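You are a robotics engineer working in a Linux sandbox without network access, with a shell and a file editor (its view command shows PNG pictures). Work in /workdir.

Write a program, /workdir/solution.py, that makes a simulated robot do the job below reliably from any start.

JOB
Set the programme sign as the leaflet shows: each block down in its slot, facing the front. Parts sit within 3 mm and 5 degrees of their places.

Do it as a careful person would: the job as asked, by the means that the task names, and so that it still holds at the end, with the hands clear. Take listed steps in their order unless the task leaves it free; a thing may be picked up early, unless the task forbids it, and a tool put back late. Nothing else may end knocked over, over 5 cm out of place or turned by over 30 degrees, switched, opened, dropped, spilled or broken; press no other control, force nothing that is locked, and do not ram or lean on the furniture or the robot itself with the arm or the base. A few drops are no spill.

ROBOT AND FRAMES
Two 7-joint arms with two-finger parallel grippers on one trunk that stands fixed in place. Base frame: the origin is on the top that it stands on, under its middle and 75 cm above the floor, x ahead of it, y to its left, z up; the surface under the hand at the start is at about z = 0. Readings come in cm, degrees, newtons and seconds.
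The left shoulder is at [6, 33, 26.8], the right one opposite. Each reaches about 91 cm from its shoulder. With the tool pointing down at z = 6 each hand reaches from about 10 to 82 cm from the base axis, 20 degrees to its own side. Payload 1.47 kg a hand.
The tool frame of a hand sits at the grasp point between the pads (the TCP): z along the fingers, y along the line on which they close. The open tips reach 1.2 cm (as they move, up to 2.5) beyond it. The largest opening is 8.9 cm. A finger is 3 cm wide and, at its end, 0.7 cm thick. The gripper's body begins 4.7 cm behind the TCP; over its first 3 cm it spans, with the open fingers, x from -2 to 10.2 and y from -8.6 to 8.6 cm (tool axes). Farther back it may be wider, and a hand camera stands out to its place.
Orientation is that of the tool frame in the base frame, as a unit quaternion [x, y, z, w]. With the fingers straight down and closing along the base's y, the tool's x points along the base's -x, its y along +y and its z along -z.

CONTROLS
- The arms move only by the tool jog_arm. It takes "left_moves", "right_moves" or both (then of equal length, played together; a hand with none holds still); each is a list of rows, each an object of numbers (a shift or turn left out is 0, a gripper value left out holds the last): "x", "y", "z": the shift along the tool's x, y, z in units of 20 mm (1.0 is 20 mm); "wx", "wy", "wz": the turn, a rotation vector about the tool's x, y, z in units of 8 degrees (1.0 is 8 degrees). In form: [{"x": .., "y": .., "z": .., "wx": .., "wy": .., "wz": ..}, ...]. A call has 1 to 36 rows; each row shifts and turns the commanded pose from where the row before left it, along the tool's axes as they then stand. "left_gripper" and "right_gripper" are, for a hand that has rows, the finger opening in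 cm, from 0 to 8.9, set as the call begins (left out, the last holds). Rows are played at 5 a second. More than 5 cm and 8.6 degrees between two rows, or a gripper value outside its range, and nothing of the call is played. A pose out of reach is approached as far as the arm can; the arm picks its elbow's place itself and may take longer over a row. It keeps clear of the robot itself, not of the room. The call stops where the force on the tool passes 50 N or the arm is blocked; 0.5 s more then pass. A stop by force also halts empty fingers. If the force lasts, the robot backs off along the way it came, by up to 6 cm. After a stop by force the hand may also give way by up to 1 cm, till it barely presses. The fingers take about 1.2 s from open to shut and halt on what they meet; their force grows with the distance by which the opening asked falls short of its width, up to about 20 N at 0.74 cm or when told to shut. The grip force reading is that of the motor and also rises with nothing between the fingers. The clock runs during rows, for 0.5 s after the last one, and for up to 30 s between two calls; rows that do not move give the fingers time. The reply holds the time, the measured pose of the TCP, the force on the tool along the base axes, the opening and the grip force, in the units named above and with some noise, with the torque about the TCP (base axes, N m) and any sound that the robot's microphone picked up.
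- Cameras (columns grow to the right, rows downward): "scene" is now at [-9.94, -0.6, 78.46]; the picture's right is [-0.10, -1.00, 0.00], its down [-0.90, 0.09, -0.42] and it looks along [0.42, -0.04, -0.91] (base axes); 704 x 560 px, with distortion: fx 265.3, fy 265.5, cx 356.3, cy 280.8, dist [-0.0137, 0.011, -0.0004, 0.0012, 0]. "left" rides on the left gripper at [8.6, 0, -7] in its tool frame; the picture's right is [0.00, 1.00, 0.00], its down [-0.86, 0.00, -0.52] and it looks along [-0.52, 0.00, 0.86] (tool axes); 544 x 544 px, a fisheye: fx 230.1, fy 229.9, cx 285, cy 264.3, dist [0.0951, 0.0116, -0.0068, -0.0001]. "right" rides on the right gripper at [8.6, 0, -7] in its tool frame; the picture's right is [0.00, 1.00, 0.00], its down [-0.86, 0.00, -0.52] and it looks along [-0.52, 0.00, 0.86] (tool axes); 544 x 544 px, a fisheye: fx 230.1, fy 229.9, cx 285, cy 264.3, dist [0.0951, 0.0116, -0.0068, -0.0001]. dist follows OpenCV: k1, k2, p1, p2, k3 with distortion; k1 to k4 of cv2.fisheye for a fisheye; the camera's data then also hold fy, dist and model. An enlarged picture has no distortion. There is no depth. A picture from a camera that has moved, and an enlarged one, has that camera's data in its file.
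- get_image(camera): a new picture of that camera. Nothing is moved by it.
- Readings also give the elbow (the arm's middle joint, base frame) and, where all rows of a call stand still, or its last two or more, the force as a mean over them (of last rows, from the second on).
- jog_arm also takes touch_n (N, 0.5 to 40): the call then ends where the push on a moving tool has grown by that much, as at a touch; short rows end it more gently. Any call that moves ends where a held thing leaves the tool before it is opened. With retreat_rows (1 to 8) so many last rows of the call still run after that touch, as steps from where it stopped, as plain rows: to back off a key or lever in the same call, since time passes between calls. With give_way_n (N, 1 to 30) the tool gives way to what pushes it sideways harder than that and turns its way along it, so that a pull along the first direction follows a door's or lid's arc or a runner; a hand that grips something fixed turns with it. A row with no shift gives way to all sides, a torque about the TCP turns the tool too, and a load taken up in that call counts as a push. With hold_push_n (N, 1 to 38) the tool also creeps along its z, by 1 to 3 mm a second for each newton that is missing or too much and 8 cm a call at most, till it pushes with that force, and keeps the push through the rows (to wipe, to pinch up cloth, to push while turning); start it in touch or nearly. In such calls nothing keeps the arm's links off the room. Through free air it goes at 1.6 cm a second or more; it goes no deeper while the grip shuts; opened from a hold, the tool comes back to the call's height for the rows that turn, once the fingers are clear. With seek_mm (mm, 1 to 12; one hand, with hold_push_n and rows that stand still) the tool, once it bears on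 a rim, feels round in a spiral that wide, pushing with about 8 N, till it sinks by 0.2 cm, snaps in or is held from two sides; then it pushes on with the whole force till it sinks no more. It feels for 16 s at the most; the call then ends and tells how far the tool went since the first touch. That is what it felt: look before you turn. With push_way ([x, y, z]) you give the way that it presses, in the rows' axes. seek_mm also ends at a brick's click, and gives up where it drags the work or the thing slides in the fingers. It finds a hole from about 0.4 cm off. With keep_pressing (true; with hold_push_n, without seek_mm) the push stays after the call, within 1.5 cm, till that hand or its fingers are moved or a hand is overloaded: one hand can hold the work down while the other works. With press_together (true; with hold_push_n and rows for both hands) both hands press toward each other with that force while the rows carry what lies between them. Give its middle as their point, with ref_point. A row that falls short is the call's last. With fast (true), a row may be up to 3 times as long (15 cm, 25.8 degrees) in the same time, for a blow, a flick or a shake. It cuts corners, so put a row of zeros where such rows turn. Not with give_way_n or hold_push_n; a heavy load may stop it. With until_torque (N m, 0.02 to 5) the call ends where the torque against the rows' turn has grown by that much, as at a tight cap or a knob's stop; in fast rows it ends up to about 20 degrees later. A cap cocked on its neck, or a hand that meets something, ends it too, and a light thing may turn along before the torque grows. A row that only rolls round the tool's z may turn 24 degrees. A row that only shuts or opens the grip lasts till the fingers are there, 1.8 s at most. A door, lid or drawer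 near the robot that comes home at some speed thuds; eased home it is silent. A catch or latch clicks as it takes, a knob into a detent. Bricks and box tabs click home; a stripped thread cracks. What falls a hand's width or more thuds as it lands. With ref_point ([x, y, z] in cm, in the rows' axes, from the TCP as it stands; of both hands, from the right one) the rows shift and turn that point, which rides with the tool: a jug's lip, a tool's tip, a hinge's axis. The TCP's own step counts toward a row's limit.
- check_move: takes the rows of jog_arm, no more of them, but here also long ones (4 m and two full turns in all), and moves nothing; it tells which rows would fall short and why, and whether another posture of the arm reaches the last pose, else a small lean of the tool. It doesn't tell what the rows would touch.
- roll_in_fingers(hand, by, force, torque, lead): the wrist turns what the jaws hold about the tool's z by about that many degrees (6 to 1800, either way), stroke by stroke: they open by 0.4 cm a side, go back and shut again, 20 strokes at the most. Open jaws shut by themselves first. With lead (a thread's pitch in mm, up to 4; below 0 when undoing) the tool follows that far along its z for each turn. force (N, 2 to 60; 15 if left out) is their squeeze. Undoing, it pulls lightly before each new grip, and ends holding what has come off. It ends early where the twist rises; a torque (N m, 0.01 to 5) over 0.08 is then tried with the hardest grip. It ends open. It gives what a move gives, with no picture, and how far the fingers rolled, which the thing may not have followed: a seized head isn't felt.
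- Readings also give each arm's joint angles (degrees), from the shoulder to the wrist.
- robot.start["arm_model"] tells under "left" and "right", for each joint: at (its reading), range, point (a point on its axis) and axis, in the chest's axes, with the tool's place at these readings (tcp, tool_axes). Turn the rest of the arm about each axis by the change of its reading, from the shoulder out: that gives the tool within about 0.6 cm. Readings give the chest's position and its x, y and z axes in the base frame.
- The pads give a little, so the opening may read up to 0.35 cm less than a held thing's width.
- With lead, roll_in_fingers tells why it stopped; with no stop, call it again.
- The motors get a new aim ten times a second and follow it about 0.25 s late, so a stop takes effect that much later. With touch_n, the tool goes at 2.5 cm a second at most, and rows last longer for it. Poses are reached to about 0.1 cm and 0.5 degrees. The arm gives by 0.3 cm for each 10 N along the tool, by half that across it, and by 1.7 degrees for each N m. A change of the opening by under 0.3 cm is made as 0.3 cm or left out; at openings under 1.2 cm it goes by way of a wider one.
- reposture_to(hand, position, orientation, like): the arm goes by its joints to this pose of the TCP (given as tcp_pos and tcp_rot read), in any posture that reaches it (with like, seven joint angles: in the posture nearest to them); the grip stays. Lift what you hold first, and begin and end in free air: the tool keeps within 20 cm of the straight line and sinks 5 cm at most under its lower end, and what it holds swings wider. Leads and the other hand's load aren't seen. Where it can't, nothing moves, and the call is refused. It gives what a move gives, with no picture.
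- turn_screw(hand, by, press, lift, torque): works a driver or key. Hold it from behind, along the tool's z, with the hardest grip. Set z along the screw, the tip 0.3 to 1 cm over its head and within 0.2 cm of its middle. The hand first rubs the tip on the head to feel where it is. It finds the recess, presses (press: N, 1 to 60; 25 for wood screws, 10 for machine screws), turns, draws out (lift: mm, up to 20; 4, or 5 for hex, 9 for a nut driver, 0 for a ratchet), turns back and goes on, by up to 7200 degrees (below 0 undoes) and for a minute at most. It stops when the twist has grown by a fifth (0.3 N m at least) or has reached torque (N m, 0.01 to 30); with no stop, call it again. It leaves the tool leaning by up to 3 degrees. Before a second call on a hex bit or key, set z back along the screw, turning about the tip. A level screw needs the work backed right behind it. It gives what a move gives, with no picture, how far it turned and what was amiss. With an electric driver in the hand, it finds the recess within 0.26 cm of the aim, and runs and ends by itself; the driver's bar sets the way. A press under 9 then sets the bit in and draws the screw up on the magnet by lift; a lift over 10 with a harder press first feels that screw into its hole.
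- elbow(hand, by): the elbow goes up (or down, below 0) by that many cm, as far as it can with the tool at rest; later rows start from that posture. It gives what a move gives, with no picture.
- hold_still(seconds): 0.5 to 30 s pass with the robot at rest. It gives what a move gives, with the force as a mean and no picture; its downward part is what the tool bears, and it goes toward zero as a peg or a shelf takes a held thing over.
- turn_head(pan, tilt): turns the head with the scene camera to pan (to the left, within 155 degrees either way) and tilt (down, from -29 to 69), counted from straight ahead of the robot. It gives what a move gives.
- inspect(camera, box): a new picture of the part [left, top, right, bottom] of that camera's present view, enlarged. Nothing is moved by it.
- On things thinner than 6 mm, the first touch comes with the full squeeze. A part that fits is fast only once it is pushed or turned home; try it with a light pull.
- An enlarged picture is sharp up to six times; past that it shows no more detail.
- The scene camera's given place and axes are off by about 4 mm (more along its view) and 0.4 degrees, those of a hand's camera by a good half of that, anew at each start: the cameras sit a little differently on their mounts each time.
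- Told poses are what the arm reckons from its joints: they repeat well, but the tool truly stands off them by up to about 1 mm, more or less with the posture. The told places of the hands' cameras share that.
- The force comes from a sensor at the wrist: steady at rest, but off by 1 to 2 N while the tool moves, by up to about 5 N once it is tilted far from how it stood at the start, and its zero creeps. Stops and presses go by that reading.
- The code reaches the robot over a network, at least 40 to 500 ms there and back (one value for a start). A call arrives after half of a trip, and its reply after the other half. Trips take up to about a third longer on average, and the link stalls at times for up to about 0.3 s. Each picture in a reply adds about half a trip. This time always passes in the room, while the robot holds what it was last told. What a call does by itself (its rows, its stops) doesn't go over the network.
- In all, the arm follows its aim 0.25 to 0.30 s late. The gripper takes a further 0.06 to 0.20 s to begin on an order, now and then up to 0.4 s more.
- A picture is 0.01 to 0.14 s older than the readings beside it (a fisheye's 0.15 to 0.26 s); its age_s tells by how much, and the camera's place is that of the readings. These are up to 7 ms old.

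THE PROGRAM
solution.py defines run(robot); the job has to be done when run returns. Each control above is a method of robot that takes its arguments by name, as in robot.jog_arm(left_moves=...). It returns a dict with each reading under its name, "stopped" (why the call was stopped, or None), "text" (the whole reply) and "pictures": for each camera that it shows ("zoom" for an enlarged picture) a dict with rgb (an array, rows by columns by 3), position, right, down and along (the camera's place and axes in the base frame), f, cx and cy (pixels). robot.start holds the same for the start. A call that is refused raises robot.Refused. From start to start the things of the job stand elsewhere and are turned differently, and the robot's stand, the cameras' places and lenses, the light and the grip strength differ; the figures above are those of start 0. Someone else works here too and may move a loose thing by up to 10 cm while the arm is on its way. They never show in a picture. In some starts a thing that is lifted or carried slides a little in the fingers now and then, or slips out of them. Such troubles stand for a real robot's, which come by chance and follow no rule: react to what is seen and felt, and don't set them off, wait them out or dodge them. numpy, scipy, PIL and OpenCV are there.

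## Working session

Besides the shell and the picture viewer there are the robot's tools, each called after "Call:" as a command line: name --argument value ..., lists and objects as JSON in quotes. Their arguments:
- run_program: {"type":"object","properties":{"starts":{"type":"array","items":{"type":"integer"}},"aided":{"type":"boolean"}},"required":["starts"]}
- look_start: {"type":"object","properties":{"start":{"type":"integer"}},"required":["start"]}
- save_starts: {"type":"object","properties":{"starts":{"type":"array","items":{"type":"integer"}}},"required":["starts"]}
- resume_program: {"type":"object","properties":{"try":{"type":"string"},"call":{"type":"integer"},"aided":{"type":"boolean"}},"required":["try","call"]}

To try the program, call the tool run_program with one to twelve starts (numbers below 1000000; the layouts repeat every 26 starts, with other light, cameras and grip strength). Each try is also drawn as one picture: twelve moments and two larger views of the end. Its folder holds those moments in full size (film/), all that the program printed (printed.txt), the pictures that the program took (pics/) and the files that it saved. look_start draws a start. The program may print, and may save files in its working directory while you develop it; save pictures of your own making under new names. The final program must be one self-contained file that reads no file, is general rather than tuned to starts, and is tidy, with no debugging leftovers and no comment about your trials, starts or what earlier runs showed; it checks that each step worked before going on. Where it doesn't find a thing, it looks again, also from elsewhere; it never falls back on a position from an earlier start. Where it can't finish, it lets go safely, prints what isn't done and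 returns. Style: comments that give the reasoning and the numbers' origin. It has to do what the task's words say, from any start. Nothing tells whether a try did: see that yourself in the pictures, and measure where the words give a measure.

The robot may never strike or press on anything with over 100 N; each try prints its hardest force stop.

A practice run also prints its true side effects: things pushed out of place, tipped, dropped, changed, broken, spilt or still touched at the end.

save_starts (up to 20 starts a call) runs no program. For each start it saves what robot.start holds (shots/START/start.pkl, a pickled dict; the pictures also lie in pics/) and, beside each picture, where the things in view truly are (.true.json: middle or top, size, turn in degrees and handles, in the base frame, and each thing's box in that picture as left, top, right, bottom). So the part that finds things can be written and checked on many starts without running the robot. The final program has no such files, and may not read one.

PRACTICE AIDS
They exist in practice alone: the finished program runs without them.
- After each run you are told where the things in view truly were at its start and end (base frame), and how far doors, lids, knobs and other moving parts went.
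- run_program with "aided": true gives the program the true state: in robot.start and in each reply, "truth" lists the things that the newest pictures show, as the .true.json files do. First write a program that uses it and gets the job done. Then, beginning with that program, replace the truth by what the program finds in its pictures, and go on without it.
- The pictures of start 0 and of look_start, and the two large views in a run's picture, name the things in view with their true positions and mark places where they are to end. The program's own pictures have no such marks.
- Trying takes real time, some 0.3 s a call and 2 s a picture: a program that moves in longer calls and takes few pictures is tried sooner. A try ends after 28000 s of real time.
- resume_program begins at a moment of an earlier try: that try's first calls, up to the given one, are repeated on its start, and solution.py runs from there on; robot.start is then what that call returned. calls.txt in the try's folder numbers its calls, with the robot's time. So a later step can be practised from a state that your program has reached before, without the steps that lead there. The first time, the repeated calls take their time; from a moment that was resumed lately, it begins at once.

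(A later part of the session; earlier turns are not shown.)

```bash
cd /workdir && sed -n 1,420p src/e_job.py
```

```text
# ---------------------------------------------------------------- the job

GOOD_FIT = 0.7      # share of the edges found; a right pose gives 0.8 and more, a wrong one about 0.5
PICKS = 10          # for one slot; a block that falls face down needs up to three more
SURVEYS = 40
TRUNK = Box.spanning(np.eye(4), (-14, -4.5, 0), (4.5, 4.5, 18))     # the robot's own, which is bluish too


class Job:
    def __init__(self, robot):
        self.robot = robot
        self.arms = [Arm(robot, 'left'), Arm(robot, 'right')]
        self.cast = colour_cast(robot.start['pictures']['scene']['rgb'])
        self.head_correction = np.eye(4)
        self.leaflet = self.stand = None
        self.tiles, self.filled = {}, set()
        self.blocks, self.pockets, self.spots, self.unsearched = [], [], [], []
        self.calibrated = False
        self.failed = []        # (arm, pose of its tool) where a pick or an insertion went wrong
        self.tries = Counter()  # picks made for each slot

    # ------------------------------------------------------------ what stands where

    def sheet(self):
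        return Box.spanning(self.leaflet, (-SHEET[0], -0.2, 0), (SHEET[0], 0.5, SHEET[1]))

    def others(self, block=None):
        return [Box(other.pose, BLOCK) for other in self.blocks if other is not block]

    def explained(self, block=None):
        """The boxes that account for blue in a picture, apart from that block."""
        boxes = self.others(block) + stand_boxes(self.stand, self.filled)[2:]
        return [self.sheet(), TRUNK] + [Box(box.pose, box.half + 0.2) for box in boxes]

    def cloud(self, block=None):
        """Points on all that a hand could run into, apart from that block."""
        small = self.others(block) + [pocket_box(pose) for pose in self.pockets]
        small += stand_boxes(self.stand, self.filled)
        return np.concatenate([self.sheet().skin(1.5), TRUNK.skin(1.5)] + [box.skin(0.55) for box in small])

    def note_pocket(self, block):
        if block.pocketed:
            self.pockets = [pose for pose in self.pockets if distance(pose, block.pose) > 2.5] + [block.pose]

    def head_view(self, whole=None, points=None):
        if whole is None:
            picture = self.robot.get_image(camera='scene')['pictures']['scene']
        else:
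            picture = enlarge(self.robot, 'scene', whole, points)
        return View(picture, self.cast, self.head_correction)

    def find_stand(self, view, screens=()):
        screens = [self.sheet(), *screens]
        pose, quality = fit_stand(view, search_stand(view, self.filled, screens), self.filled, screens)
        if quality < GOOD_FIT:
            raise Surprise('the stand is not seen well enough')
        return pose

    def survey(self):
        """Parks the hands and finds everything anew with the head camera."""
        for arm in self.arms:
            arm.park()
        whole = self.head_view()
        try:
            self.leaflet = find_leaflet(whole)
        except Surprise:
            if not self.tiles:      # once it is read, blocks in the stand may well hide its bars
                raise
        if not self.tiles:
            close = self.head_view(whole, self.sheet().corners())
            self.tiles = read_leaflet(close, find_leaflet(close))
        rough = search_stand(whole, self.filled, [self.sheet()])[0]
        close = self.head_view(whole, Box.spanning(rough, (*-STAND - 4, 0), (*STAND + 4, 10)).corners())
        seen = self.find_stand(close)
        if not self.calibrated:
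            self.stand = level(seen)
            for arm in self.arms:
                self.calibrate(arm)
            self.calibrated = True
            return self.survey()
        if distance(seen, self.stand) < 2 and angle(seen, self.stand) < 2:
            # The stand has not moved since a hand measured it: the difference is the head camera's error.
            self.head_correction = self.head_correction @ inv(close.pose) @ self.stand @ inv(seen) @ close.pose
            whole, close = (View(view.lens, self.cast, self.head_correction) for view in (whole, close))
        else:
            self.stand = level(seen)
        self.filled = {slot for slot in self.filled if self.top_is_blue(close, slot)}
        self.blocks = []
        places = [patch.mean(0) for patch in blue_patches(whole, (22, 0, 3.5), 60, self.explained())]
        places = np.reshape([place for place in places if 5 < place[0] < 62], (-1, 3))
        while len(places):
            # One sharp enlargement holds a tray and a bit more.
            group = norm(places - places[places[:, 1].argmax()], axis=1) < 28
            corners = np.concatenate([Box(shift(*place), np.full(3, 3.5)).corners() for place in places[group]])
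            close = self.head_view(whole, corners)
            for place in places[group]:
                self.notice(close, place, 5)
            places = places[~group]
        self.spots = self.bare_spots(whole)
        # The head camera cannot see behind the shoulders, the stand and its own pole.
        self.unsearched = [np.array([x, y, 3.0]) for x, y in ((18, 45), (18, -45), (34, 0), (16, 16), (16, -16),
                                                                (38, 35), (38, -35))]

    def top_is_blue(self, view, slot):
        top = apply(self.stand @ slot_pose(slot), lattice(np.linspace(-1, 1, 11), np.linspace(-0.3, 0.3, 5), BLOCK[2]))
        return is_block(view.colours(top)).mean() > 0.6

    def notice(self, view, place, radius):
        """Adds the blocks round that place that are not yet known."""
        for patch in blue_patches(view, place, radius, self.explained()):
            point = patch.mean(0)
            if norm(point - place) < radius - 2.5 and all(box.gap(point) > 0.6 for box in self.others()):
                block = block_from_one_view(view, point, self.explained())
                block.read([view], self.tiles)
                # One view gives no height: what seems to be inside the stand is in truth on top of it.
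                while min(box.gap(block.pose[:3, 3]) for box in stand_boxes(self.stand)) < 0.5:
                    block.pose = shift(*0.3 * unit(view.eye - block.pose[:3, 3])) @ block.pose
                    block.pocketed = False
                self.blocks.append(block)
                self.note_pocket(block)

    def bare_spots(self, view):
        """Places with 3 cm of bare table all round, away from the arms' bases and the table's edges."""
        grid = lattice(np.arange(8, 54, 0.5), np.arange(-44, 44, 0.5), 0)
        rgb = view.colours(grid)
        bare = ~is_wood(rgb) & ~is_block(rgb) & view.sees(grid, [self.sheet(), TRUNK])
        room = 0.5 * cv2.distanceTransform(np.pad(np.uint8(bare), 1), cv2.DIST_L2, 5)[1:-1, 1:-1]
        spots = []
        for i in np.argsort(-room, axis=None)[:np.sum(room > 3)]:
            spot = grid.reshape(-1, 3)[i]
            if (all(norm(spot[:2] - arm.shoulder) > 21 for arm in self.arms)
                    and all(norm(spot - other) > 5 for other in spots)):
                spots.append(spot)
        return spots

    # ------------------------------------------------------------ looking with the hands

    def nearest_arms(self, point):
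        return sorted(self.arms, key=lambda arm: norm(point[:2] - arm.shoulder))

    def approach(self, arm, tool):
        """Brings the arm to its entry pose, if it can go from there to the tool's pose."""
        for other in self.arms:
            if other is not arm:
                other.park()
        if arm.opening > 3.2:
            arm.set_fingers(2 * BLOCK[1] + SPARE)
        try:
            arm.enter(tool)
        except self.robot.Refused:
            return False
        return arm.can_follow([raised(tool, HOVER), tool])

    def calibrate(self, arm):
        """Corrects the hand camera's given place from views of the stand from all sides."""
        views, stands = [], []
        for yaw in (0, 90, 180, 270):
            tool = self.stand @ turn(z=yaw) @ shift(-3, 0, 17) @ DOWN
            if arm.may_reach(tool) and hand_is_clear(tool, self.cloud(), 0, 3) and self.approach(arm, tool):
                arm.move([raised(tool, 3), tool])
                views.append(arm.look())
                stands.append(self.find_stand(views[-1]))
        if len(views) < 2:
            raise Surprise('the %s hand cannot look at the stand' % arm.name)
        correction, stand, miss = solve_mount(views, stands)
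        if miss > 0.25:
            raise Surprise('the stand has moved')
        arm.correction, self.stand = arm.correction @ correction, stand

    def view_from(self, point, azimuth, block=None):
        """Puts a hand camera where it looks down on the point from about that side; returns its arm."""
        cloud, near = self.cloud(), Box(shift(*point), np.full(3, 1.6)).corners()
        screens = self.others(block) + [self.sheet()] + stand_boxes(self.stand, self.filled)
        for (aside, out), arm, twist in itertools.product(
                ((0, 13), (-30, 13), (30, 13), (0, 8), (-50, 12), (50, 12), (-40, 6), (40, 6)),
                self.nearest_arms(point), (-35, 35, 0, -75, 75)):
            eye = shift(*point) @ turn(z=azimuth + aside) @ shift(out, 0, 18)
            tool = eye @ turn(z=twist) @ DOWN @ shift(*-arm.mount[:3, 3])
            view = arm.foresee(tool)
            if (arm.may_reach(tool) and view.sees(near).all() and view.sees(point[None] + 0.5 * UP, screens).all()
                    and way_is_clear(tool, cloud, 0, 3) and self.approach(arm, tool)):
                arm.move([raised(tool, HOVER), tool])
                return arm
        return None

    def examine(self, block):
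        """Goes round a block with a hand camera till its pose is sure and its glyph read, or all is seen."""
        block.examined, views, screens = True, [], self.explained(block)
        front = heading(-block.pose[:3, 1]) if abs(block.pose[2, 1]) < 0.7 else heading(block.pose[:3, 0])
        seats = self.pockets + [self.stand @ slot_pose(slot) for slot in self.tiles if slot not in self.filled]
        point, empty = block.pose[:3, 3], 0
        for side in (0, 180, 90, 270):
            arm = self.view_from(point, front + side, block)
            if arm is None:
                continue
            view = arm.look(Box(shift(*point), np.full(3, 4.0)).corners())
            if blue_near(view, point, screens) is None:
                empty += 1
            else:
                views.append(view)
            if len(views) > 1:
                found = block_from_views(views, point, screens, seats)
                block.pose, block.pocketed, block.quality = found.pose, found.pocketed, found.quality
                block.slots, block.marked = set(), False
                block.read(views, self.tiles)
                if block.quality > GOOD_FIT and (block.marked or abs(block.pose[2, 1]) > 0.9):
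                    return
        if empty > len(views):
            self.blocks.remove(block)

    def block_for(self, slot):
        """A block for the slot, or else one that has to be stood up to be read; looks further till there is one."""
        seat, base = self.stand @ slot_pose(slot), stand_boxes(self.stand)[0]
        while True:
            fitting = [block for block in self.blocks if slot in block.slots]
            by_stand = [block for block in self.blocks if not block.pocketed and base.gap(block.pose[:3, 3]) < 6]
            doubtful = [block for block in by_stand + fitting if not block.pocketed and not block.examined]
            face_down = [block for block in self.blocks if block.examined and block.quality > 0.5
                         and not block.marked and not block.upright()]
            unread = sorted((block for block in self.blocks if not block.slots and not block.examined),
                            key=lambda block: (block.marked, -block.quality))
            if doubtful:
                self.examine(doubtful[0])
            elif fitting or face_down:
                # What has fallen on the stand goes first, as it is in the way.
                return min([block for block in face_down if block in by_stand] or fitting or face_down,
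                           key=lambda block: (block.pocketed, distance(block.pose, seat)))
            elif unread and not (unread[0].marked and self.unsearched):
                self.examine(unread[0])
            elif self.unsearched:
                place = self.unsearched.pop(0)
                arm = self.view_from(place + 3 * UP, 90 * np.sign(place[1]))
                if arm:
                    self.notice(arm.look(), place, 16)
            else:
                return None

    # ------------------------------------------------------------ planning

    def carrying(self, arm, start, end, held, cloud):
        """The way from one pose of the tool to the other, as low as is safe; None if there is none."""
        hanging = max(tool[2, 3] - Box(tool @ held, BLOCK).corners()[:, 2].min() for tool in (start, end))
        tallest = max(box.corners()[:, 2].max() for box in self.others() + stand_boxes(self.stand, self.filled))
        for extra in (1.2, 5, 9):
            poses = arm.route(start, end, tallest + hanging + extra)
            if all(hand_is_clear(tool, cloud, 0, 3, 0.5) and self.sheet().gap(apply(tool, held[:3, 3])) > 3.5
                   for tool in poses[1:]):
                return poses + [end]
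        return None

    def rests(self, near, block=None):
        """Poses on the bare table in which to set a block down, in three ranks, nearest first."""
        boxes = self.others(block) + stand_boxes(self.stand)
        spots = sorted(self.spots, key=lambda spot: norm(spot - near))
        spots = [spot for spot in spots if all(box.gap(spot) > 4 for box in boxes)][:8]
        flat = [np.eye(4), turn(x=-90), turn(y=90), turn(y=-90), turn(x=90)]    # up, face up, sides, face down
        for kinds in (flat[:1], flat[1:4], flat[4:]):
            yield [shift(*spot[:2], abs(kind[2, :3]) @ BLOCK) @ turn(z=yaw) @ kind
                   for spot in spots for kind in kinds for yaw in range(0, 360, 30)]

    def leads_on(self, rest, slot, cloud):
        """Whether a block stood up so can go to its slot with the tool pointing straight down."""
        goal = self.stand @ slot_pose(slot)
        return rest[2, 2] < 0.9 or any(
            all(arm.may_reach(tool) and 20 < arm.polar(tool)[0] < 68 for tool in (rest @ grip, goal @ grip))
            and way_is_clear(rest @ grip, cloud, 2 * BLOCK[1], 2 * BLOCK[1] + SPARE, 0.5)
            for arm in self.arms for grip in (shift(z=BLOCK[2]) @ turn(z=yaw) @ DOWN for yaw in (0, 180)))

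    def open_goals(self, arm, goals, grip, width, cloud):
        """The first few goals at which the hand, holding the block so, has room and may reach."""
        return list(itertools.islice((goal for goal in goals if arm.may_reach(goal @ grip)
                                      and way_is_clear(goal @ grip, cloud, width, width + 1)), 4))

    def failures(self, arm, *tools):
        return sum(who is arm and distance(pose, tool) < 1 and angle(pose, tool) < 10
                   for who, pose in self.failed for tool in tools)

    def plan(self, block, slot):
        """Chooses arm, grip and goal, and brings the arm to its entry pose. The goal None is the slot."""
        cloud, seat = self.cloud(block), self.stand @ slot_pose(slot)
        ways = [(cost + farther + 3 * self.failures(arm, block.pose @ grip, seat @ grip), arm, grip, width)
                for cost, grip, width in grips(block.pose)
                for farther, arm in enumerate(self.nearest_arms(block.pose[:3, 3]))
                if arm.may_reach(block.pose @ grip) and way_is_clear(block.pose @ grip, cloud, width, width + SPARE)]
        ways.sort(key=lambda way: way[0])
        unreached = []
        for rank, goals in enumerate(itertools.chain([[seat]], self.rests(seat[:3, 3], block))):
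            direct = rank == 0
            goals = [goal for goal in goals if (slot in block.slots if direct else self.leads_on(goal, slot, cloud))]
            for _, arm, grip, width in ways:
                tool = block.pose @ grip
                if any(who is arm and angle(pose, tool) < 5 for who, pose in unreached):
                    continue
                # Into the slot only by the faces, and with the hand no more than 45 degrees from plumb.
                if direct and (width > 2 * BLOCK[1] or grip[2, 2] > -0.69 or self.failures(arm, seat @ grip) > 1):
                    continue
                for goal in self.open_goals(arm, goals, grip, width, cloud):
                    poses = self.carrying(arm, tool, goal @ grip, inv(grip), cloud)
                    if poses and not self.approach(arm, tool):
                        unreached.append((arm, tool))
                        break
                    if poses and arm.can_follow([raised(tool, HOVER), tool, *poses]):
                        return arm, grip, width, None if direct else goal
        return None

    # ------------------------------------------------------------ handling

    def pick(self, arm, block, grip, width):
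        """Measures the block from just above it and takes it."""
        self.failed.append((arm, block.pose @ grip))    # struck off again if all goes well
        arm.move([raised(block.pose @ grip, HOVER + 3), raised(block.pose @ grip, HOVER)],
                 **{arm.name + '_gripper': float(width + SPARE)})
        view = arm.look(Box(block.pose, BLOCK + 1.2).corners())
        screens = self.explained(block) + block.screens(block.pose)
        centre = block.pose[:3, 3]
        place, gain, _ = match_outlines(view, is_block, [[Box(shift(*-centre) @ block.pose, BLOCK)]], centre, 1.5, 0.06,
                                        screens)[0]
        guesses = [(block.pose, block.pocketed), (shift(*place - centre) @ block.pose, block.pocketed)]
        found = best_block([view], guesses, RESTING, self.explained(block))
        if found.quality < GOOD_FIT or gain < 1.5:
            raise Surprise('a block is not where it was')
        block.pose = found.pose
        self.note_pocket(block)
        tool = block.pose @ grip
        arm.move([raised(tool, 3.2)])
        if arm.feel(tool) > 0.3:
            raise Surprise('the fingers did not get down to the block')
        arm.settle(tool)
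        off = inv(arm.tool) @ tool
        arm.set_fingers(0)
        if not -0.4 < arm.opening - width < 0.2:    # the pads give by up to 0.35 cm
            arm.set_fingers(width + SPARE)
            raise Surprise('the fingers did not close on the block')
        # The pads square and centre the block; an error along them stays.
        arm.held = shift(off[0, 3], 0, off[2, 3]) @ turn(y=turn_of(off)[1]) @ inv(grip)
        self.blocks.remove(block)
        self.failed.pop()

    def watch_stand(self, arm):
        """The stand as the hand's camera sees it from close by; None if it has been moved.

        From there all slots look alike, so the fit begins at the last known pose. In doubt the
        hand rises till the stand's ends are in view.
        """
        screens = [self.sheet(), Box(arm.tool @ arm.held, BLOCK + 0.7)]
        pose, quality = fit_stand(arm.look(), [self.stand], self.filled, screens)
        if quality < 0.8 or distance(pose, self.stand) > 0.6 or angle(pose, self.stand) > 2:
            low = arm.tool
            arm.move([arm.entry(low)] if arm.stretch(raised(low, 10)) > 62 else [raised(low, 10)])
            found = self.find_stand(arm.look(), [Box(arm.tool @ arm.held, BLOCK + 0.7)])
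            if distance(found, pose) > 0.6 or angle(found, pose) > 2:
                self.stand = level(found)
                return None
            arm.move([low])
        self.stand = level(pose)
        return pose

    def insert(self, arm, slot):
        """Carries the held block to its slot and feels it in; where it won't go, it stays in the hand."""
        seat = slot_pose(slot)
        for _ in range(3):
            # Look from between the steps, where no other block stands behind the held one.
            camera = apply(seat @ inv(arm.held), arm.mount[:3, 3])[0]
            lookout = shift(np.clip(camera, -13, 13) - camera, 0.2 - seat[1, 3]) @ seat
            ways = (self.carrying(arm, arm.tool, self.stand @ end @ inv(arm.held), arm.held, self.cloud())
                    for end in (lookout, seat))
            way = next((way[:-1] for way in ways if way and arm.can_follow(way[:-1])), None)
            if way is None:
                break
            arm.move(way)
            seen = self.watch_stand(arm)
            if seen is None:
                continue
            arm.held = block_in_hand(arm.look(Box(arm.tool @ arm.held, BLOCK + 1.5).corners()), arm.tool, arm.held)
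            tool = frame((seen @ seat)[:3, 3], self.stand[:3, :3]) @ inv(arm.held)
            above, ready = at_height(tool, arm.tool[2, 3]), raised(tool, DEPTH + 0.4)
            if not (way_is_clear(tool, self.cloud(), 2 * BLOCK[1], 2 * BLOCK[1] + 1, 0.03)
                    and arm.can_follow([above, tool])):
                break
            arm.move([above])
            if arm.feel(ready) < 0.2:
                arm.settle(ready)
            # The slot leaves 0.6 mm a side, less than the arm's own error: mostly the block lands on the rim.
            if arm.feel(raised(tool, -0.3)) > 0.55:
                arm.jog([{'x': 0}] * 3, hold_push_n=8, seek_mm=4, push_way=(-arm.tool[2, :3]).tolist())
            if abs(arm.tool[2, 3] - tool[2, 3]) < DEPTH / 3:
                arm.set_fingers(2 * BLOCK[1] + 1)
                self.check_seated(arm, slot)
                return
        self.failed.append((arm, self.stand @ seat @ inv(arm.held)))

    def check_seated(self, arm, slot):
        arm.move([raised(arm.tool, 4)])
        arm.move([raised(arm.tool, 2)], **{arm.name + '_gripper': float(2 * BLOCK[1] + SPARE)})
        seat = self.stand @ slot_pose(slot)
        view = arm.look(Box(seat, BLOCK + 1.2).corners())
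        found = best_block([view], [(seat, True)], (0.3, 0.3, 0.3, 2, 2, 2), stand_boxes(self.stand, self.filled)[2:])
        if found.quality < 0.5 or distance(found.pose, seat) > 0.4:
            raise Surprise('the block does not sit in its slot')
        self.filled.add(slot)

    def set_down(self, arm, goals):
        """Sets the held block down by touch at the first goal in reach, and returns that goal."""
        cloud, grip = self.cloud(), inv(arm.held)
        for goal in goals:
            tool = goal @ grip
            way = (self.open_goals(arm, [goal], grip, arm.opening, cloud)
                   and self.carrying(arm, arm.tool, tool, arm.held, cloud))
            if way and arm.can_follow(way):
                arm.move(way[:-1] + [raised(tool, 2.5)])
                if abs(self.let_go(arm, raised(tool, -1.0)) - 1.0) > 0.4:
                    raise Surprise('the block did not come down as it was held')
                return goal
        raise Surprise('there is no place to set the block down')

    def let_go(self, arm, lowest):
        """Lowers the held block till it bears on something, and leaves it; returns how far short of `lowest`."""
        short = arm.feel(lowest)
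        arm.set_fingers(arm.opening + 1)
```

```bash
cd /workdir && sed -n 420,490p src/e_job.py && cat dev/shim.py dev/mk.sh
```

```text
        arm.set_fingers(arm.opening + 1)
        arm.move([raised(arm.tool, HOVER)])
        return short

    def free_hands(self):
        """Puts down what a hand still holds: on the bare table, or failing that just where it is."""
        for arm in self.arms:
            try:
                if arm.held is not None:
                    self.set_down(arm, itertools.chain(*self.rests(arm.tool[:3, 3])))
            except Surprise:
                if arm.held is not None:
                    self.let_go(arm, at_height(arm.tool, 2.5))

    def fill(self, slot):
        """Takes one step towards filling the slot; False if there is none to take."""
        block = self.block_for(slot)
        if block is None:
            return False
        seat = self.stand @ slot_pose(slot)
        if slot in block.slots and distance(block.pose, seat) < 0.3 and angle(block.pose, seat) < 5:
            self.blocks.remove(block)
            self.filled.add(slot)
            return True
        self.tries[slot] += 1
        planned = self.plan(block, slot)
        if planned is None:
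            return False
        arm, grip, width, goal = planned
        self.pick(arm, block, grip, width)
        if goal is None:
            self.insert(arm, slot)
        if arm.held is not None:
            cloud = self.cloud()
            rests = (rest for rest in itertools.chain(*self.rests(seat[:3, 3])) if self.leads_on(rest, slot, cloud))
            block.pose = self.set_down(arm, itertools.chain([] if goal is None else [goal], rests))
            block.pocketed, block.examined = False, bool(block.slots)
            self.blocks.append(block)
        return True

    def open_slots(self):
        """The slots still worth a try, the lower step first: blocks on the upper one are in the hand's way."""
        return sorted(slot for slot in self.tiles if slot not in self.filled and self.tries[slot] < PICKS)


def run(robot):
    job, idle = Job(robot), 0
    for _ in range(SURVEYS):
        try:
            job.free_hands()
            job.survey()
            if not job.open_slots() or idle > 1:
                break
            idle += 1
            while any(job.fill(slot) for slot in job.open_slots()):
                idle = 0
        except (Surprise, robot.Refused) as trouble:
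            print('Looking again:', trouble)
    else:
        with contextlib.suppress(Surprise, robot.Refused):
            job.free_hands()
            for arm in job.arms:
                arm.park()
    missing = ['%s step, slot %d' % (('lower', 'upper')[step], column + 1)
               for step, column in sorted(set(job.tiles) - job.filled)]
    if not job.tiles:
        print('Not done: the leaflet could not be read.')
    else:
        print('Not done: ' + '; '.join(missing) if missing else 'The sign is set.')

# ======================================================== development shim
import pickle as _pk, time as _tm, traceback as _tb
np.set_printoptions(precision=2, suppress=True, linewidth=200)
_NAMES = {(0, c): ch for c, ch in enumerate('TEA  11:00') if ch != ' '}
_NAMES.update({(1, c): ch for c, ch in enumerate('TALKS 9:30') if ch != ' '})
_out = open('out.txt', 'w', buffering=1)
def _say(*a): print(*a, file=_out)
def _nm(b): return ''.join(sorted({_NAMES.get(s, '#') for s in b.slots})) or ('?' if b.marked else '_')
def _ps(T): return '%s %s' % (T[:3, 3], Rotation.from_matrix(T[:3, :3]).as_euler('ZYX', degrees=True).round(1))
def _bs(b): return '%s@%s%s q%.2f' % (_nm(b), _ps(b.pose), 'P' if b.pocketed else 'F', b.quality)
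class _Robot:
    def __init__(s, r): s.r = r; s.start = r.start; s.Refused = r.Refused; s.n = 0; s.log = [('start', {}, r.start)]; s.truth = r.start.get('truth'); s.t = 0
    def __getattr__(s, k):
        def f(**kw):
            s.n += 1
            try: r = getattr(s.r, k)(**kw)
            except s.r.Refused as e:
                _say('   #%d REFUSED' % s.n, k, e); s.log.append((k, kw, str(e))); raise
            s.log.append((k, kw, r)); s.t = r.get('t', s.t)
            if r.get('truth'): s.truth = r['truth']
            opts = {a: b for a, b in kw.items() if 'moves' not in a}
            if k == 'check_move' and 'every row' not in r['text']: _say('   #%d chk' % s.n, r['text'].replace(' (1 is at the shoulder)', '').replace('another posture of the arm reaches the last pose', 'AP').replace(' hand would fall short', '')[:160])
            if k == 'jog_arm' and (r['stopped'] or 'seek_mm' in kw):
                h = 'left' if 'left_moves' in kw else 'right'
                _say('   #%d jog' % s.n, 'SEEK' if 'seek_mm' in kw else '', 'TOUCH' if 'as was asked' in str(r['stopped']) else 'SANK' if 'it sank' in str(r['stopped']) else str(r['stopped'])[:150], r[h + '_tcp_pos'], r[h + '_wrist_force'], r[h + '_grip_width'], {a[:30]: b for a, b in r.items() if a not in s.start and 'allow' not in a and 'mean' not in a and 'stopped' not in a})
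            elif k == 'jog_arm':
                ex = {a: b for a, b in r.items() if a not in s.start and 'allow' not in a and 'mean' not in a}
                if ex: _say('   #%d extra' % s.n, ex)
            return r
        return f
def _wrap(cls, name, before=None, after=None):
    f = getattr(cls, name)
    def g(s, *a, **k):
        if before: _say('#%d t%.0f' % (s.robot.n, s.robot.t), name, before(s, *a, **k))
        r = f(s, *a, **k)
        if after: _say('#%d t%.0f' % (s.robot.n, s.robot.t), name, '->', after(s, r, *a, **k))
        return r
    setattr(cls, name, g)
def _truth(s, p):
    T = [t for t in (s.robot.truth or []) if 'block' in t['name']]
    if not T: return ''
    t = min(T, key=lambda t: norm(np.array(t['centre']) - p))
    return '| true %s %s yaw %s tilt %s' % (t['name'], t['centre'], t['yaw'], t['tilt']) if norm(np.array(t['centre']) - p) < 3 else ''
_wrap(Job, 'survey', after=lambda s, r: '%s filled %d spots %d: ' % (_ps(s.stand), len(s.filled), len(s.spots)) + ' '.join(_nm(b) if b.pocketed and b.quality > .7 else _bs(b) for b in s.blocks))
_wrap(Job, 'calibrate', after=lambda s, r, arm: '%s %s stand %s' % (arm.name, _ps(arm.correction), _ps(s.stand)))
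_wrap(Job, 'examine', before=lambda s, b: _bs(b), after=lambda s, r, b: _bs(b) + (' ' if b in s.blocks else ' REMOVED ') + _truth(s, b.pose[:3, 3]))
_wrap(Job, 'view_from', after=lambda s, r, p, az, b=None: '%s az %.0f %s' % (p, az, r and (r.name, _ps(r.tool))))
_wrap(Job, 'plan', after=lambda s, r, b, sl: '%s %s %s' % (sl, _bs(b), r and (r[0].name, 'w%.1f' % r[2], _ps(r[1] @ DOWN), 'SLOT' if r[3] is None else _ps(r[3]))))
_wrap(Job, 'pick', after=lambda s, r, arm, b, g, w: '%s w%.2f %s' % (_bs(b), arm.opening, _truth(s, b.pose[:3, 3])))
_bih = block_in_hand; _J = []
def block_in_hand(view, tool, h):
    r = _bih(view, tool, h); s = _J[0]
    _say('#%d t%.0f find_held d %s %s' % (s.robot.n, s.robot.t, r[:3, 3] - h[:3, 3], turn_of(r @ inv(h))), _truth(s, (tool @ h)[:3, 3]), 'est', (tool @ r)[:3, 3])
    return r
_ji = Job.__init__
def _init(s, r): _ji(s, r); _J.append(s)
Job.__init__ = _init
_fits = []; _fe = fit_edges
def fit_edges(*a, **k):
    r = _fe(*a, **k); _fits.append(r); return r
_wrap(Job, 'check_seated', after=lambda s, r, arm, sl: '%s q%.2f' % (_ps(inv(s.stand @ slot_pose(sl)) @ _fits[-1][0]), _fits[-1][1]))
_wrap(Job, 'set_down', after=lambda s, r, arm, g: _ps(r))
_wrap(Arm, 'feel', after=lambda s, r, t: 'err %s' % (inv(t) @ s.tool)[:3, 3])
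_fs = fit_stand
def fit_stand(*a, **k):
    r = _fs(*a, **k); _say('   stand', _ps(r[0]), 'q%.2f' % r[1]); return r
_S = Surprise.__init__
def _si(s, *a): _say('!!! SURPRISE', *a); _S(s, *a)
Surprise.__init__ = _si
_run = run
def run(robot):
    r = _Robot(robot); t0 = _tm.time()
    try: _run(r)
    except Exception: _say(_tb.format_exc()); print(_tb.format_exc()[-600:])
    finally:
        _say('calls', r.n, 'real %.0f' % (_tm.time() - t0), 'truth', [(t['name'], t['centre'], t['yaw'], t['tilt']) for t in r.truth or []][:1])
        _pk.dump(r.log, open('log.pkl', 'wb'))
cd /workdir; if [ "$1" = final ]; then cat src/[a-y]_*.py > solution.py; else cat src/[a-y]_*.py dev/shim.py > solution.py; fi; python3 -m py_compile solution.py && wc -l solution.py
```

```bash
cd /workdir && cat src/b_vision.py
```

```text
# ---------------------------------------------------------------- pictures

def colour_cast(rgb):
    """The commonest colour among bright pixels; table, leaflet and arms are all neutral."""
    pixels = rgb[::3, ::3].reshape(-1, 3).astype(float)
    pixels = pixels[(pixels.min(1) > 30) & (pixels.max(1) < 250)]
    tint = np.log(pixels) - np.log(pixels).mean(1, keepdims=True)
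    cast = np.zeros(3)
    for width in (0.2, 0.15, 0.1, 0.07, 0.05, 0.05):
        weight = pixels.min(1) ** 2 * np.exp(-((tint - cast) ** 2).sum(1) / (2 * width ** 2))
        cast = weight @ tint / weight.sum()
    return np.exp(cast)


BLUENESS = np.array([-0.5, -0.5, 1.0])


def is_blue(rgb):
    """Blocks measure 0.3 and more, the table 0, wood -0.3 and less."""
    return rgb @ BLUENESS > 0.14 * (rgb.mean(-1) + 10)


def is_wood(rgb):
    return rgb @ BLUENESS < -0.14 * (rgb.mean(-1) + 10)


def is_block(rgb):
    """Seen aslant a block mirrors the tray and loses its blue, but it stays darker than all round it."""
    red = rgb[..., 0]
    return is_blue(rgb) | (~is_wood(rgb) & (red < 0.42 * np.median(red)))


def is_brown(rgb):
    """The stand's wood and the leaflet's bars are redder than the yellowish trays and floor."""
    light = rgb.mean(-1) + 10
    return (rgb @ (1, -1.8, 0.8) > 0.03 * light) & (rgb @ (1, 0, -1) > 0.1 * light)


class View:
    """A picture that is read at points in space."""

    def __init__(self, picture, cast, correction=np.eye(4), screens=()):
        self.lens = picture
        self.rgb = cv2.GaussianBlur(picture['rgb'].astype(np.float32), (0, 0), 0.6) / cast.astype(np.float32)
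        axes = np.column_stack([picture[name] for name in ('right', 'down', 'along')])
        self.pose = frame(picture['position'], Rotation.from_matrix(axes).as_matrix()) @ correction
        self.eye = self.pose[:3, 3]
        self.screens = list(screens)    # the hand's own parts

    def pixels(self, points):
        """Columns and rows of the points, and whether they are in the picture."""
        x, y, z = np.moveaxis(apply(inv(self.pose), points), -1, 0)
        model, k = self.lens.get('model'), self.lens.get('dist')
        radius = np.hypot(x, y) + 1e-9
        angle = np.arctan2(radius, z)
        if model == 'fisheye':
            scale = angle * np.polyval([*k[::-1], 1], angle ** 2) / radius
            u, v = x * scale, y * scale
        else:
            u, v = x / np.maximum(z, 0.1), y / np.maximum(z, 0.1)
        if model == 'radial':
            r2 = u * u + v * v
            gain = np.polyval([k[4], k[1], k[0], 1], r2)
            u, v = (u * gain + 2 * k[2] * u * v + k[3] * (r2 + 2 * u * u),
                    v * gain + 2 * k[3] * u * v + k[2] * (r2 + 2 * v * v))
        column = self.lens['f'] * u + self.lens['cx']
        row = self.lens.get('fy', self.lens['f']) * v + self.lens['cy']
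        rows, columns = self.rgb.shape[:2]
        # A fisheye's picture fades to black 61 degrees off its axis.
        inside = (angle < np.radians(60)) & (column > 0) & (row > 0) & (column < columns - 1) & (row < rows - 1)
        return column, row, inside

    def colours(self, points):
        """The colours at a 2-D or 3-D array of points."""
        column, row = (a.reshape(len(a), -1).astype(np.float32) for a in self.pixels(points)[:2])
        return cv2.remap(self.rgb, column, row, cv2.INTER_LINEAR).reshape(points.shape)

    def sees(self, points, screens=()):
        seen = self.pixels(points)[2]
        for box in [*self.screens, *screens]:
            seen[seen] = ~box.hides(points[seen], self.eye)
        return seen

    def cast_on(self, points, height):
        """Where the lines of sight through the points meet a level plane."""
        way = points - self.eye
        return self.eye + way * (height - self.eye[2]) / way[..., 2:]


def level_grid(centre, radius, step):
    ticks = step * np.arange(-int(radius / step), int(radius / step) + 1)
    return lattice(centre[0] + ticks, centre[1] + ticks, centre[2])


def blobs(mask, grid, least):
    """The mask's patches of at least that area, largest first, as points of the grid."""
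    count, labels, stats, _ = cv2.connectedComponentsWithStats(mask.astype(np.uint8))
    area = stats[:, cv2.CC_STAT_AREA] * norm(grid[1, 0] - grid[0, 0]) ** 2
    return [grid[labels == i] for i in np.argsort(-area) if i > 0 and area[i] >= least]


def match_outlines(view, colour, shapes, centre, radius, step, screens=()):
    """Slides the outline of each shape (a list of boxes round the origin) over the picture.

    Returns for each shape its best place at the centre's height, the area gained there
    (inside the outline: area of that colour less area of other colours), and the outline's area.
    """
    def outline(box):
        flat = view.cast_on(box.corners() + centre, centre[2]) - centre
        return cv2.convexHull((flat[:, 1::-1] / step).astype(np.float32))

    hulls = [[outline(box) for box in shape] for shape in shapes]
    half = int(max(abs(hull).max() for parts in hulls for hull in parts)) + 1
    grid = level_grid(centre, radius + half * step, step)
    mask = binary_fill_holes(colour(view.colours(grid)))    # glyphs are holes in the blue
    evidence = (np.where(mask, 1, -1) * view.sees(grid, screens)).astype(np.float32)
    results = []
    for parts in hulls:
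        stencil = np.zeros((2 * half + 1,) * 2, np.float32)
        for hull in parts:
            cv2.fillConvexPoly(stencil, np.int32(16 * (hull + half)), 1, shift=4)
        gain = cv2.GaussianBlur(cv2.matchTemplate(evidence, stencil, cv2.TM_CCORR), (3, 3), 0)
        i, j = np.unravel_index(gain.argmax(), gain.shape)
        results.append((grid[i + half, j + half], gain[i, j] * step ** 2, stencil.sum() * step ** 2))
    return results


# A short piece of an edge in a thing's frame. `contrast` weighs the colours whose rise towards
# `out` marks it (zeros: any change does); it shows `bulge` farther out, as the edge is rounded.
Edge = namedtuple('Edge', 'middle half out contrast bulge')
ANY = np.zeros(3)


def stand_edges(eye):
    edges = []
    for (y, top), sides in zip(STEPS, (((-STAND[1], -1),), ((RISER, -1), (STAND[1], 1)))):
        top -= 0.17     # the rims are rounded, and show that much below the top
        for x in PITCH * (np.arange(COLUMNS) - (COLUMNS - 1) / 2):
            for s in (-1, 1):   # a slot is darker than its rim
                edges.append(Edge((x, y + s * SLOT[1], top), (0.9, 0, 0), (0, s, 0), (1, 0, 0), 0))
                edges.append(Edge((x + s * SLOT[0], y, top), (0, 0.4, 0), (s, 0, 0), (1, 0, 0), 0))
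            edges += [Edge((x, side, top), (1, 0, 0), (0, s, 0), ANY, 0) for side, s in sides]
        edges += [Edge((s * STAND[0], y + d, top), (0, 0.6, 0), (s, 0, 0), ANY, 0)
                  for s in (-1, 1) for d in (-1.3, 0, 1.3)]
    return edges


def block_edges(eye):
    edges, core, axes = [], BLOCK - ROUNDING, np.eye(3)
    for along, s, t in itertools.product(range(3), (-1, 1), (-1, 1)):
        one, other = s * axes[along - 1], t * axes[along - 2]
        facing = [face @ eye > abs(face) @ BLOCK for face in (one, other)]
        pieces = int(round(BLOCK[along] / 0.35))
        half = axes[along] * (BLOCK[along] - 0.15) / pieces
        for k in range(1 - pieces, pieces, 2):
            middle = (one + other) * core + k * half
            if all(facing):
                edges.append(Edge(middle + 0.7 * ROUNDING * (one + other), half, one - other, ANY, 0))
            elif any(facing):
                edges.append(Edge(middle, half, one + other, -BLUENESS, ROUNDING))
    return edges


def measure_edges(view, model, pose, screens, reach):
    """Looks across each edge in view for where it really is.

    Returns, in the thing's frame, the edges' places, the directions looked along, and how far
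    along them each edge was found (nan: not at all).
    """
    eye = apply(inv(pose), view.eye)
    middle, half, out, contrast, bulge = (np.array(a, float) for a in zip(*model(eye)))
    across = unit(np.cross(middle - eye, half))
    across *= np.sign((across * out).sum(1))[:, None]
    middle = middle + bulge[:, None] * across
    seen = view.sees(apply(pose, middle + half), screens) & view.sees(apply(pose, middle - half), screens)
    middle, half, across, contrast = middle[seen], half[seen], across[seen], contrast[seen]
    if not seen.any():
        return middle, across, np.zeros(0)
    offsets, step = np.linspace(-reach, reach, 41, retstep=True)
    points = (middle[:, None, None] + np.linspace(-1, 1, 10)[:, None, None] * half[:, None, None]
              + offsets[:, None] * across[:, None, None])
    profile = view.colours(apply(pose, points)).mean(1) + 8
    slope = gaussian_filter1d(profile, 0.03 / step, axis=1, order=1, mode='nearest')
    slope /= step * profile.mean((1, 2))[:, None, None]
    strength = np.where(contrast.any(1)[:, None], (slope * contrast[:, None]).sum(2), norm(slope, axis=2))
    peak = np.clip(strength.argmax(1), 1, len(offsets) - 2)
    before, at, after = (strength[np.arange(len(peak)), peak + d] for d in (-1, 0, 1))
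    found = offsets[peak] + step * 0.5 * (before - after) / (before - 2 * at + after - 1e-9)
    # A true edge changes the colour by about a tenth or more within a millimetre.
    return middle, across, np.where((at >= before) & (at >= after) & (at > 1.0), found, np.nan)


def fit_edges(views, model, pose, slack, screens, reaches=(0.4, 0.3, 0.2, 0.2), axes=np.eye(4)):
    """Moves the pose till the model's edges lie on those in the pictures.

    `slack` is how far it may be off along and about `axes`. Returns the pose and the share of
    the edges in view that were found within a millimetre of their place.
    """
    own = np.kron(np.eye(2), axes[:3, :3].T @ pose[:3, :3])
    moved, stiffness = np.zeros(6), own.T / np.square(slack) @ own
    for reach in reaches:
        measured = [measure_edges(view, model, pose, screens(pose), reach) for view in views]
        middle, across, found = (np.concatenate(a) for a in zip(*measured))
        if len(found) < 4:
            return pose, 0.0
        lever = np.c_[across, np.radians(np.cross(middle, across))][np.isfinite(found)]
        miss, change = found[np.isfinite(found)], np.zeros(6)
        for spread in reach * np.array([1, 0.6, 0.4, 0.25, 0.2, 0.2]):
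            weight = 1 / (spread ** 2 + (lever @ change - miss) ** 2)   # Cauchy: strays count little
            change = np.linalg.solve(lever.T * weight @ lever + stiffness,
                                     lever.T * weight @ miss - stiffness @ moved)
        pose, moved = pose @ nudge(change), moved + change
    return pose, np.sum(abs(lever @ change - miss) < 0.1) / len(found)
```

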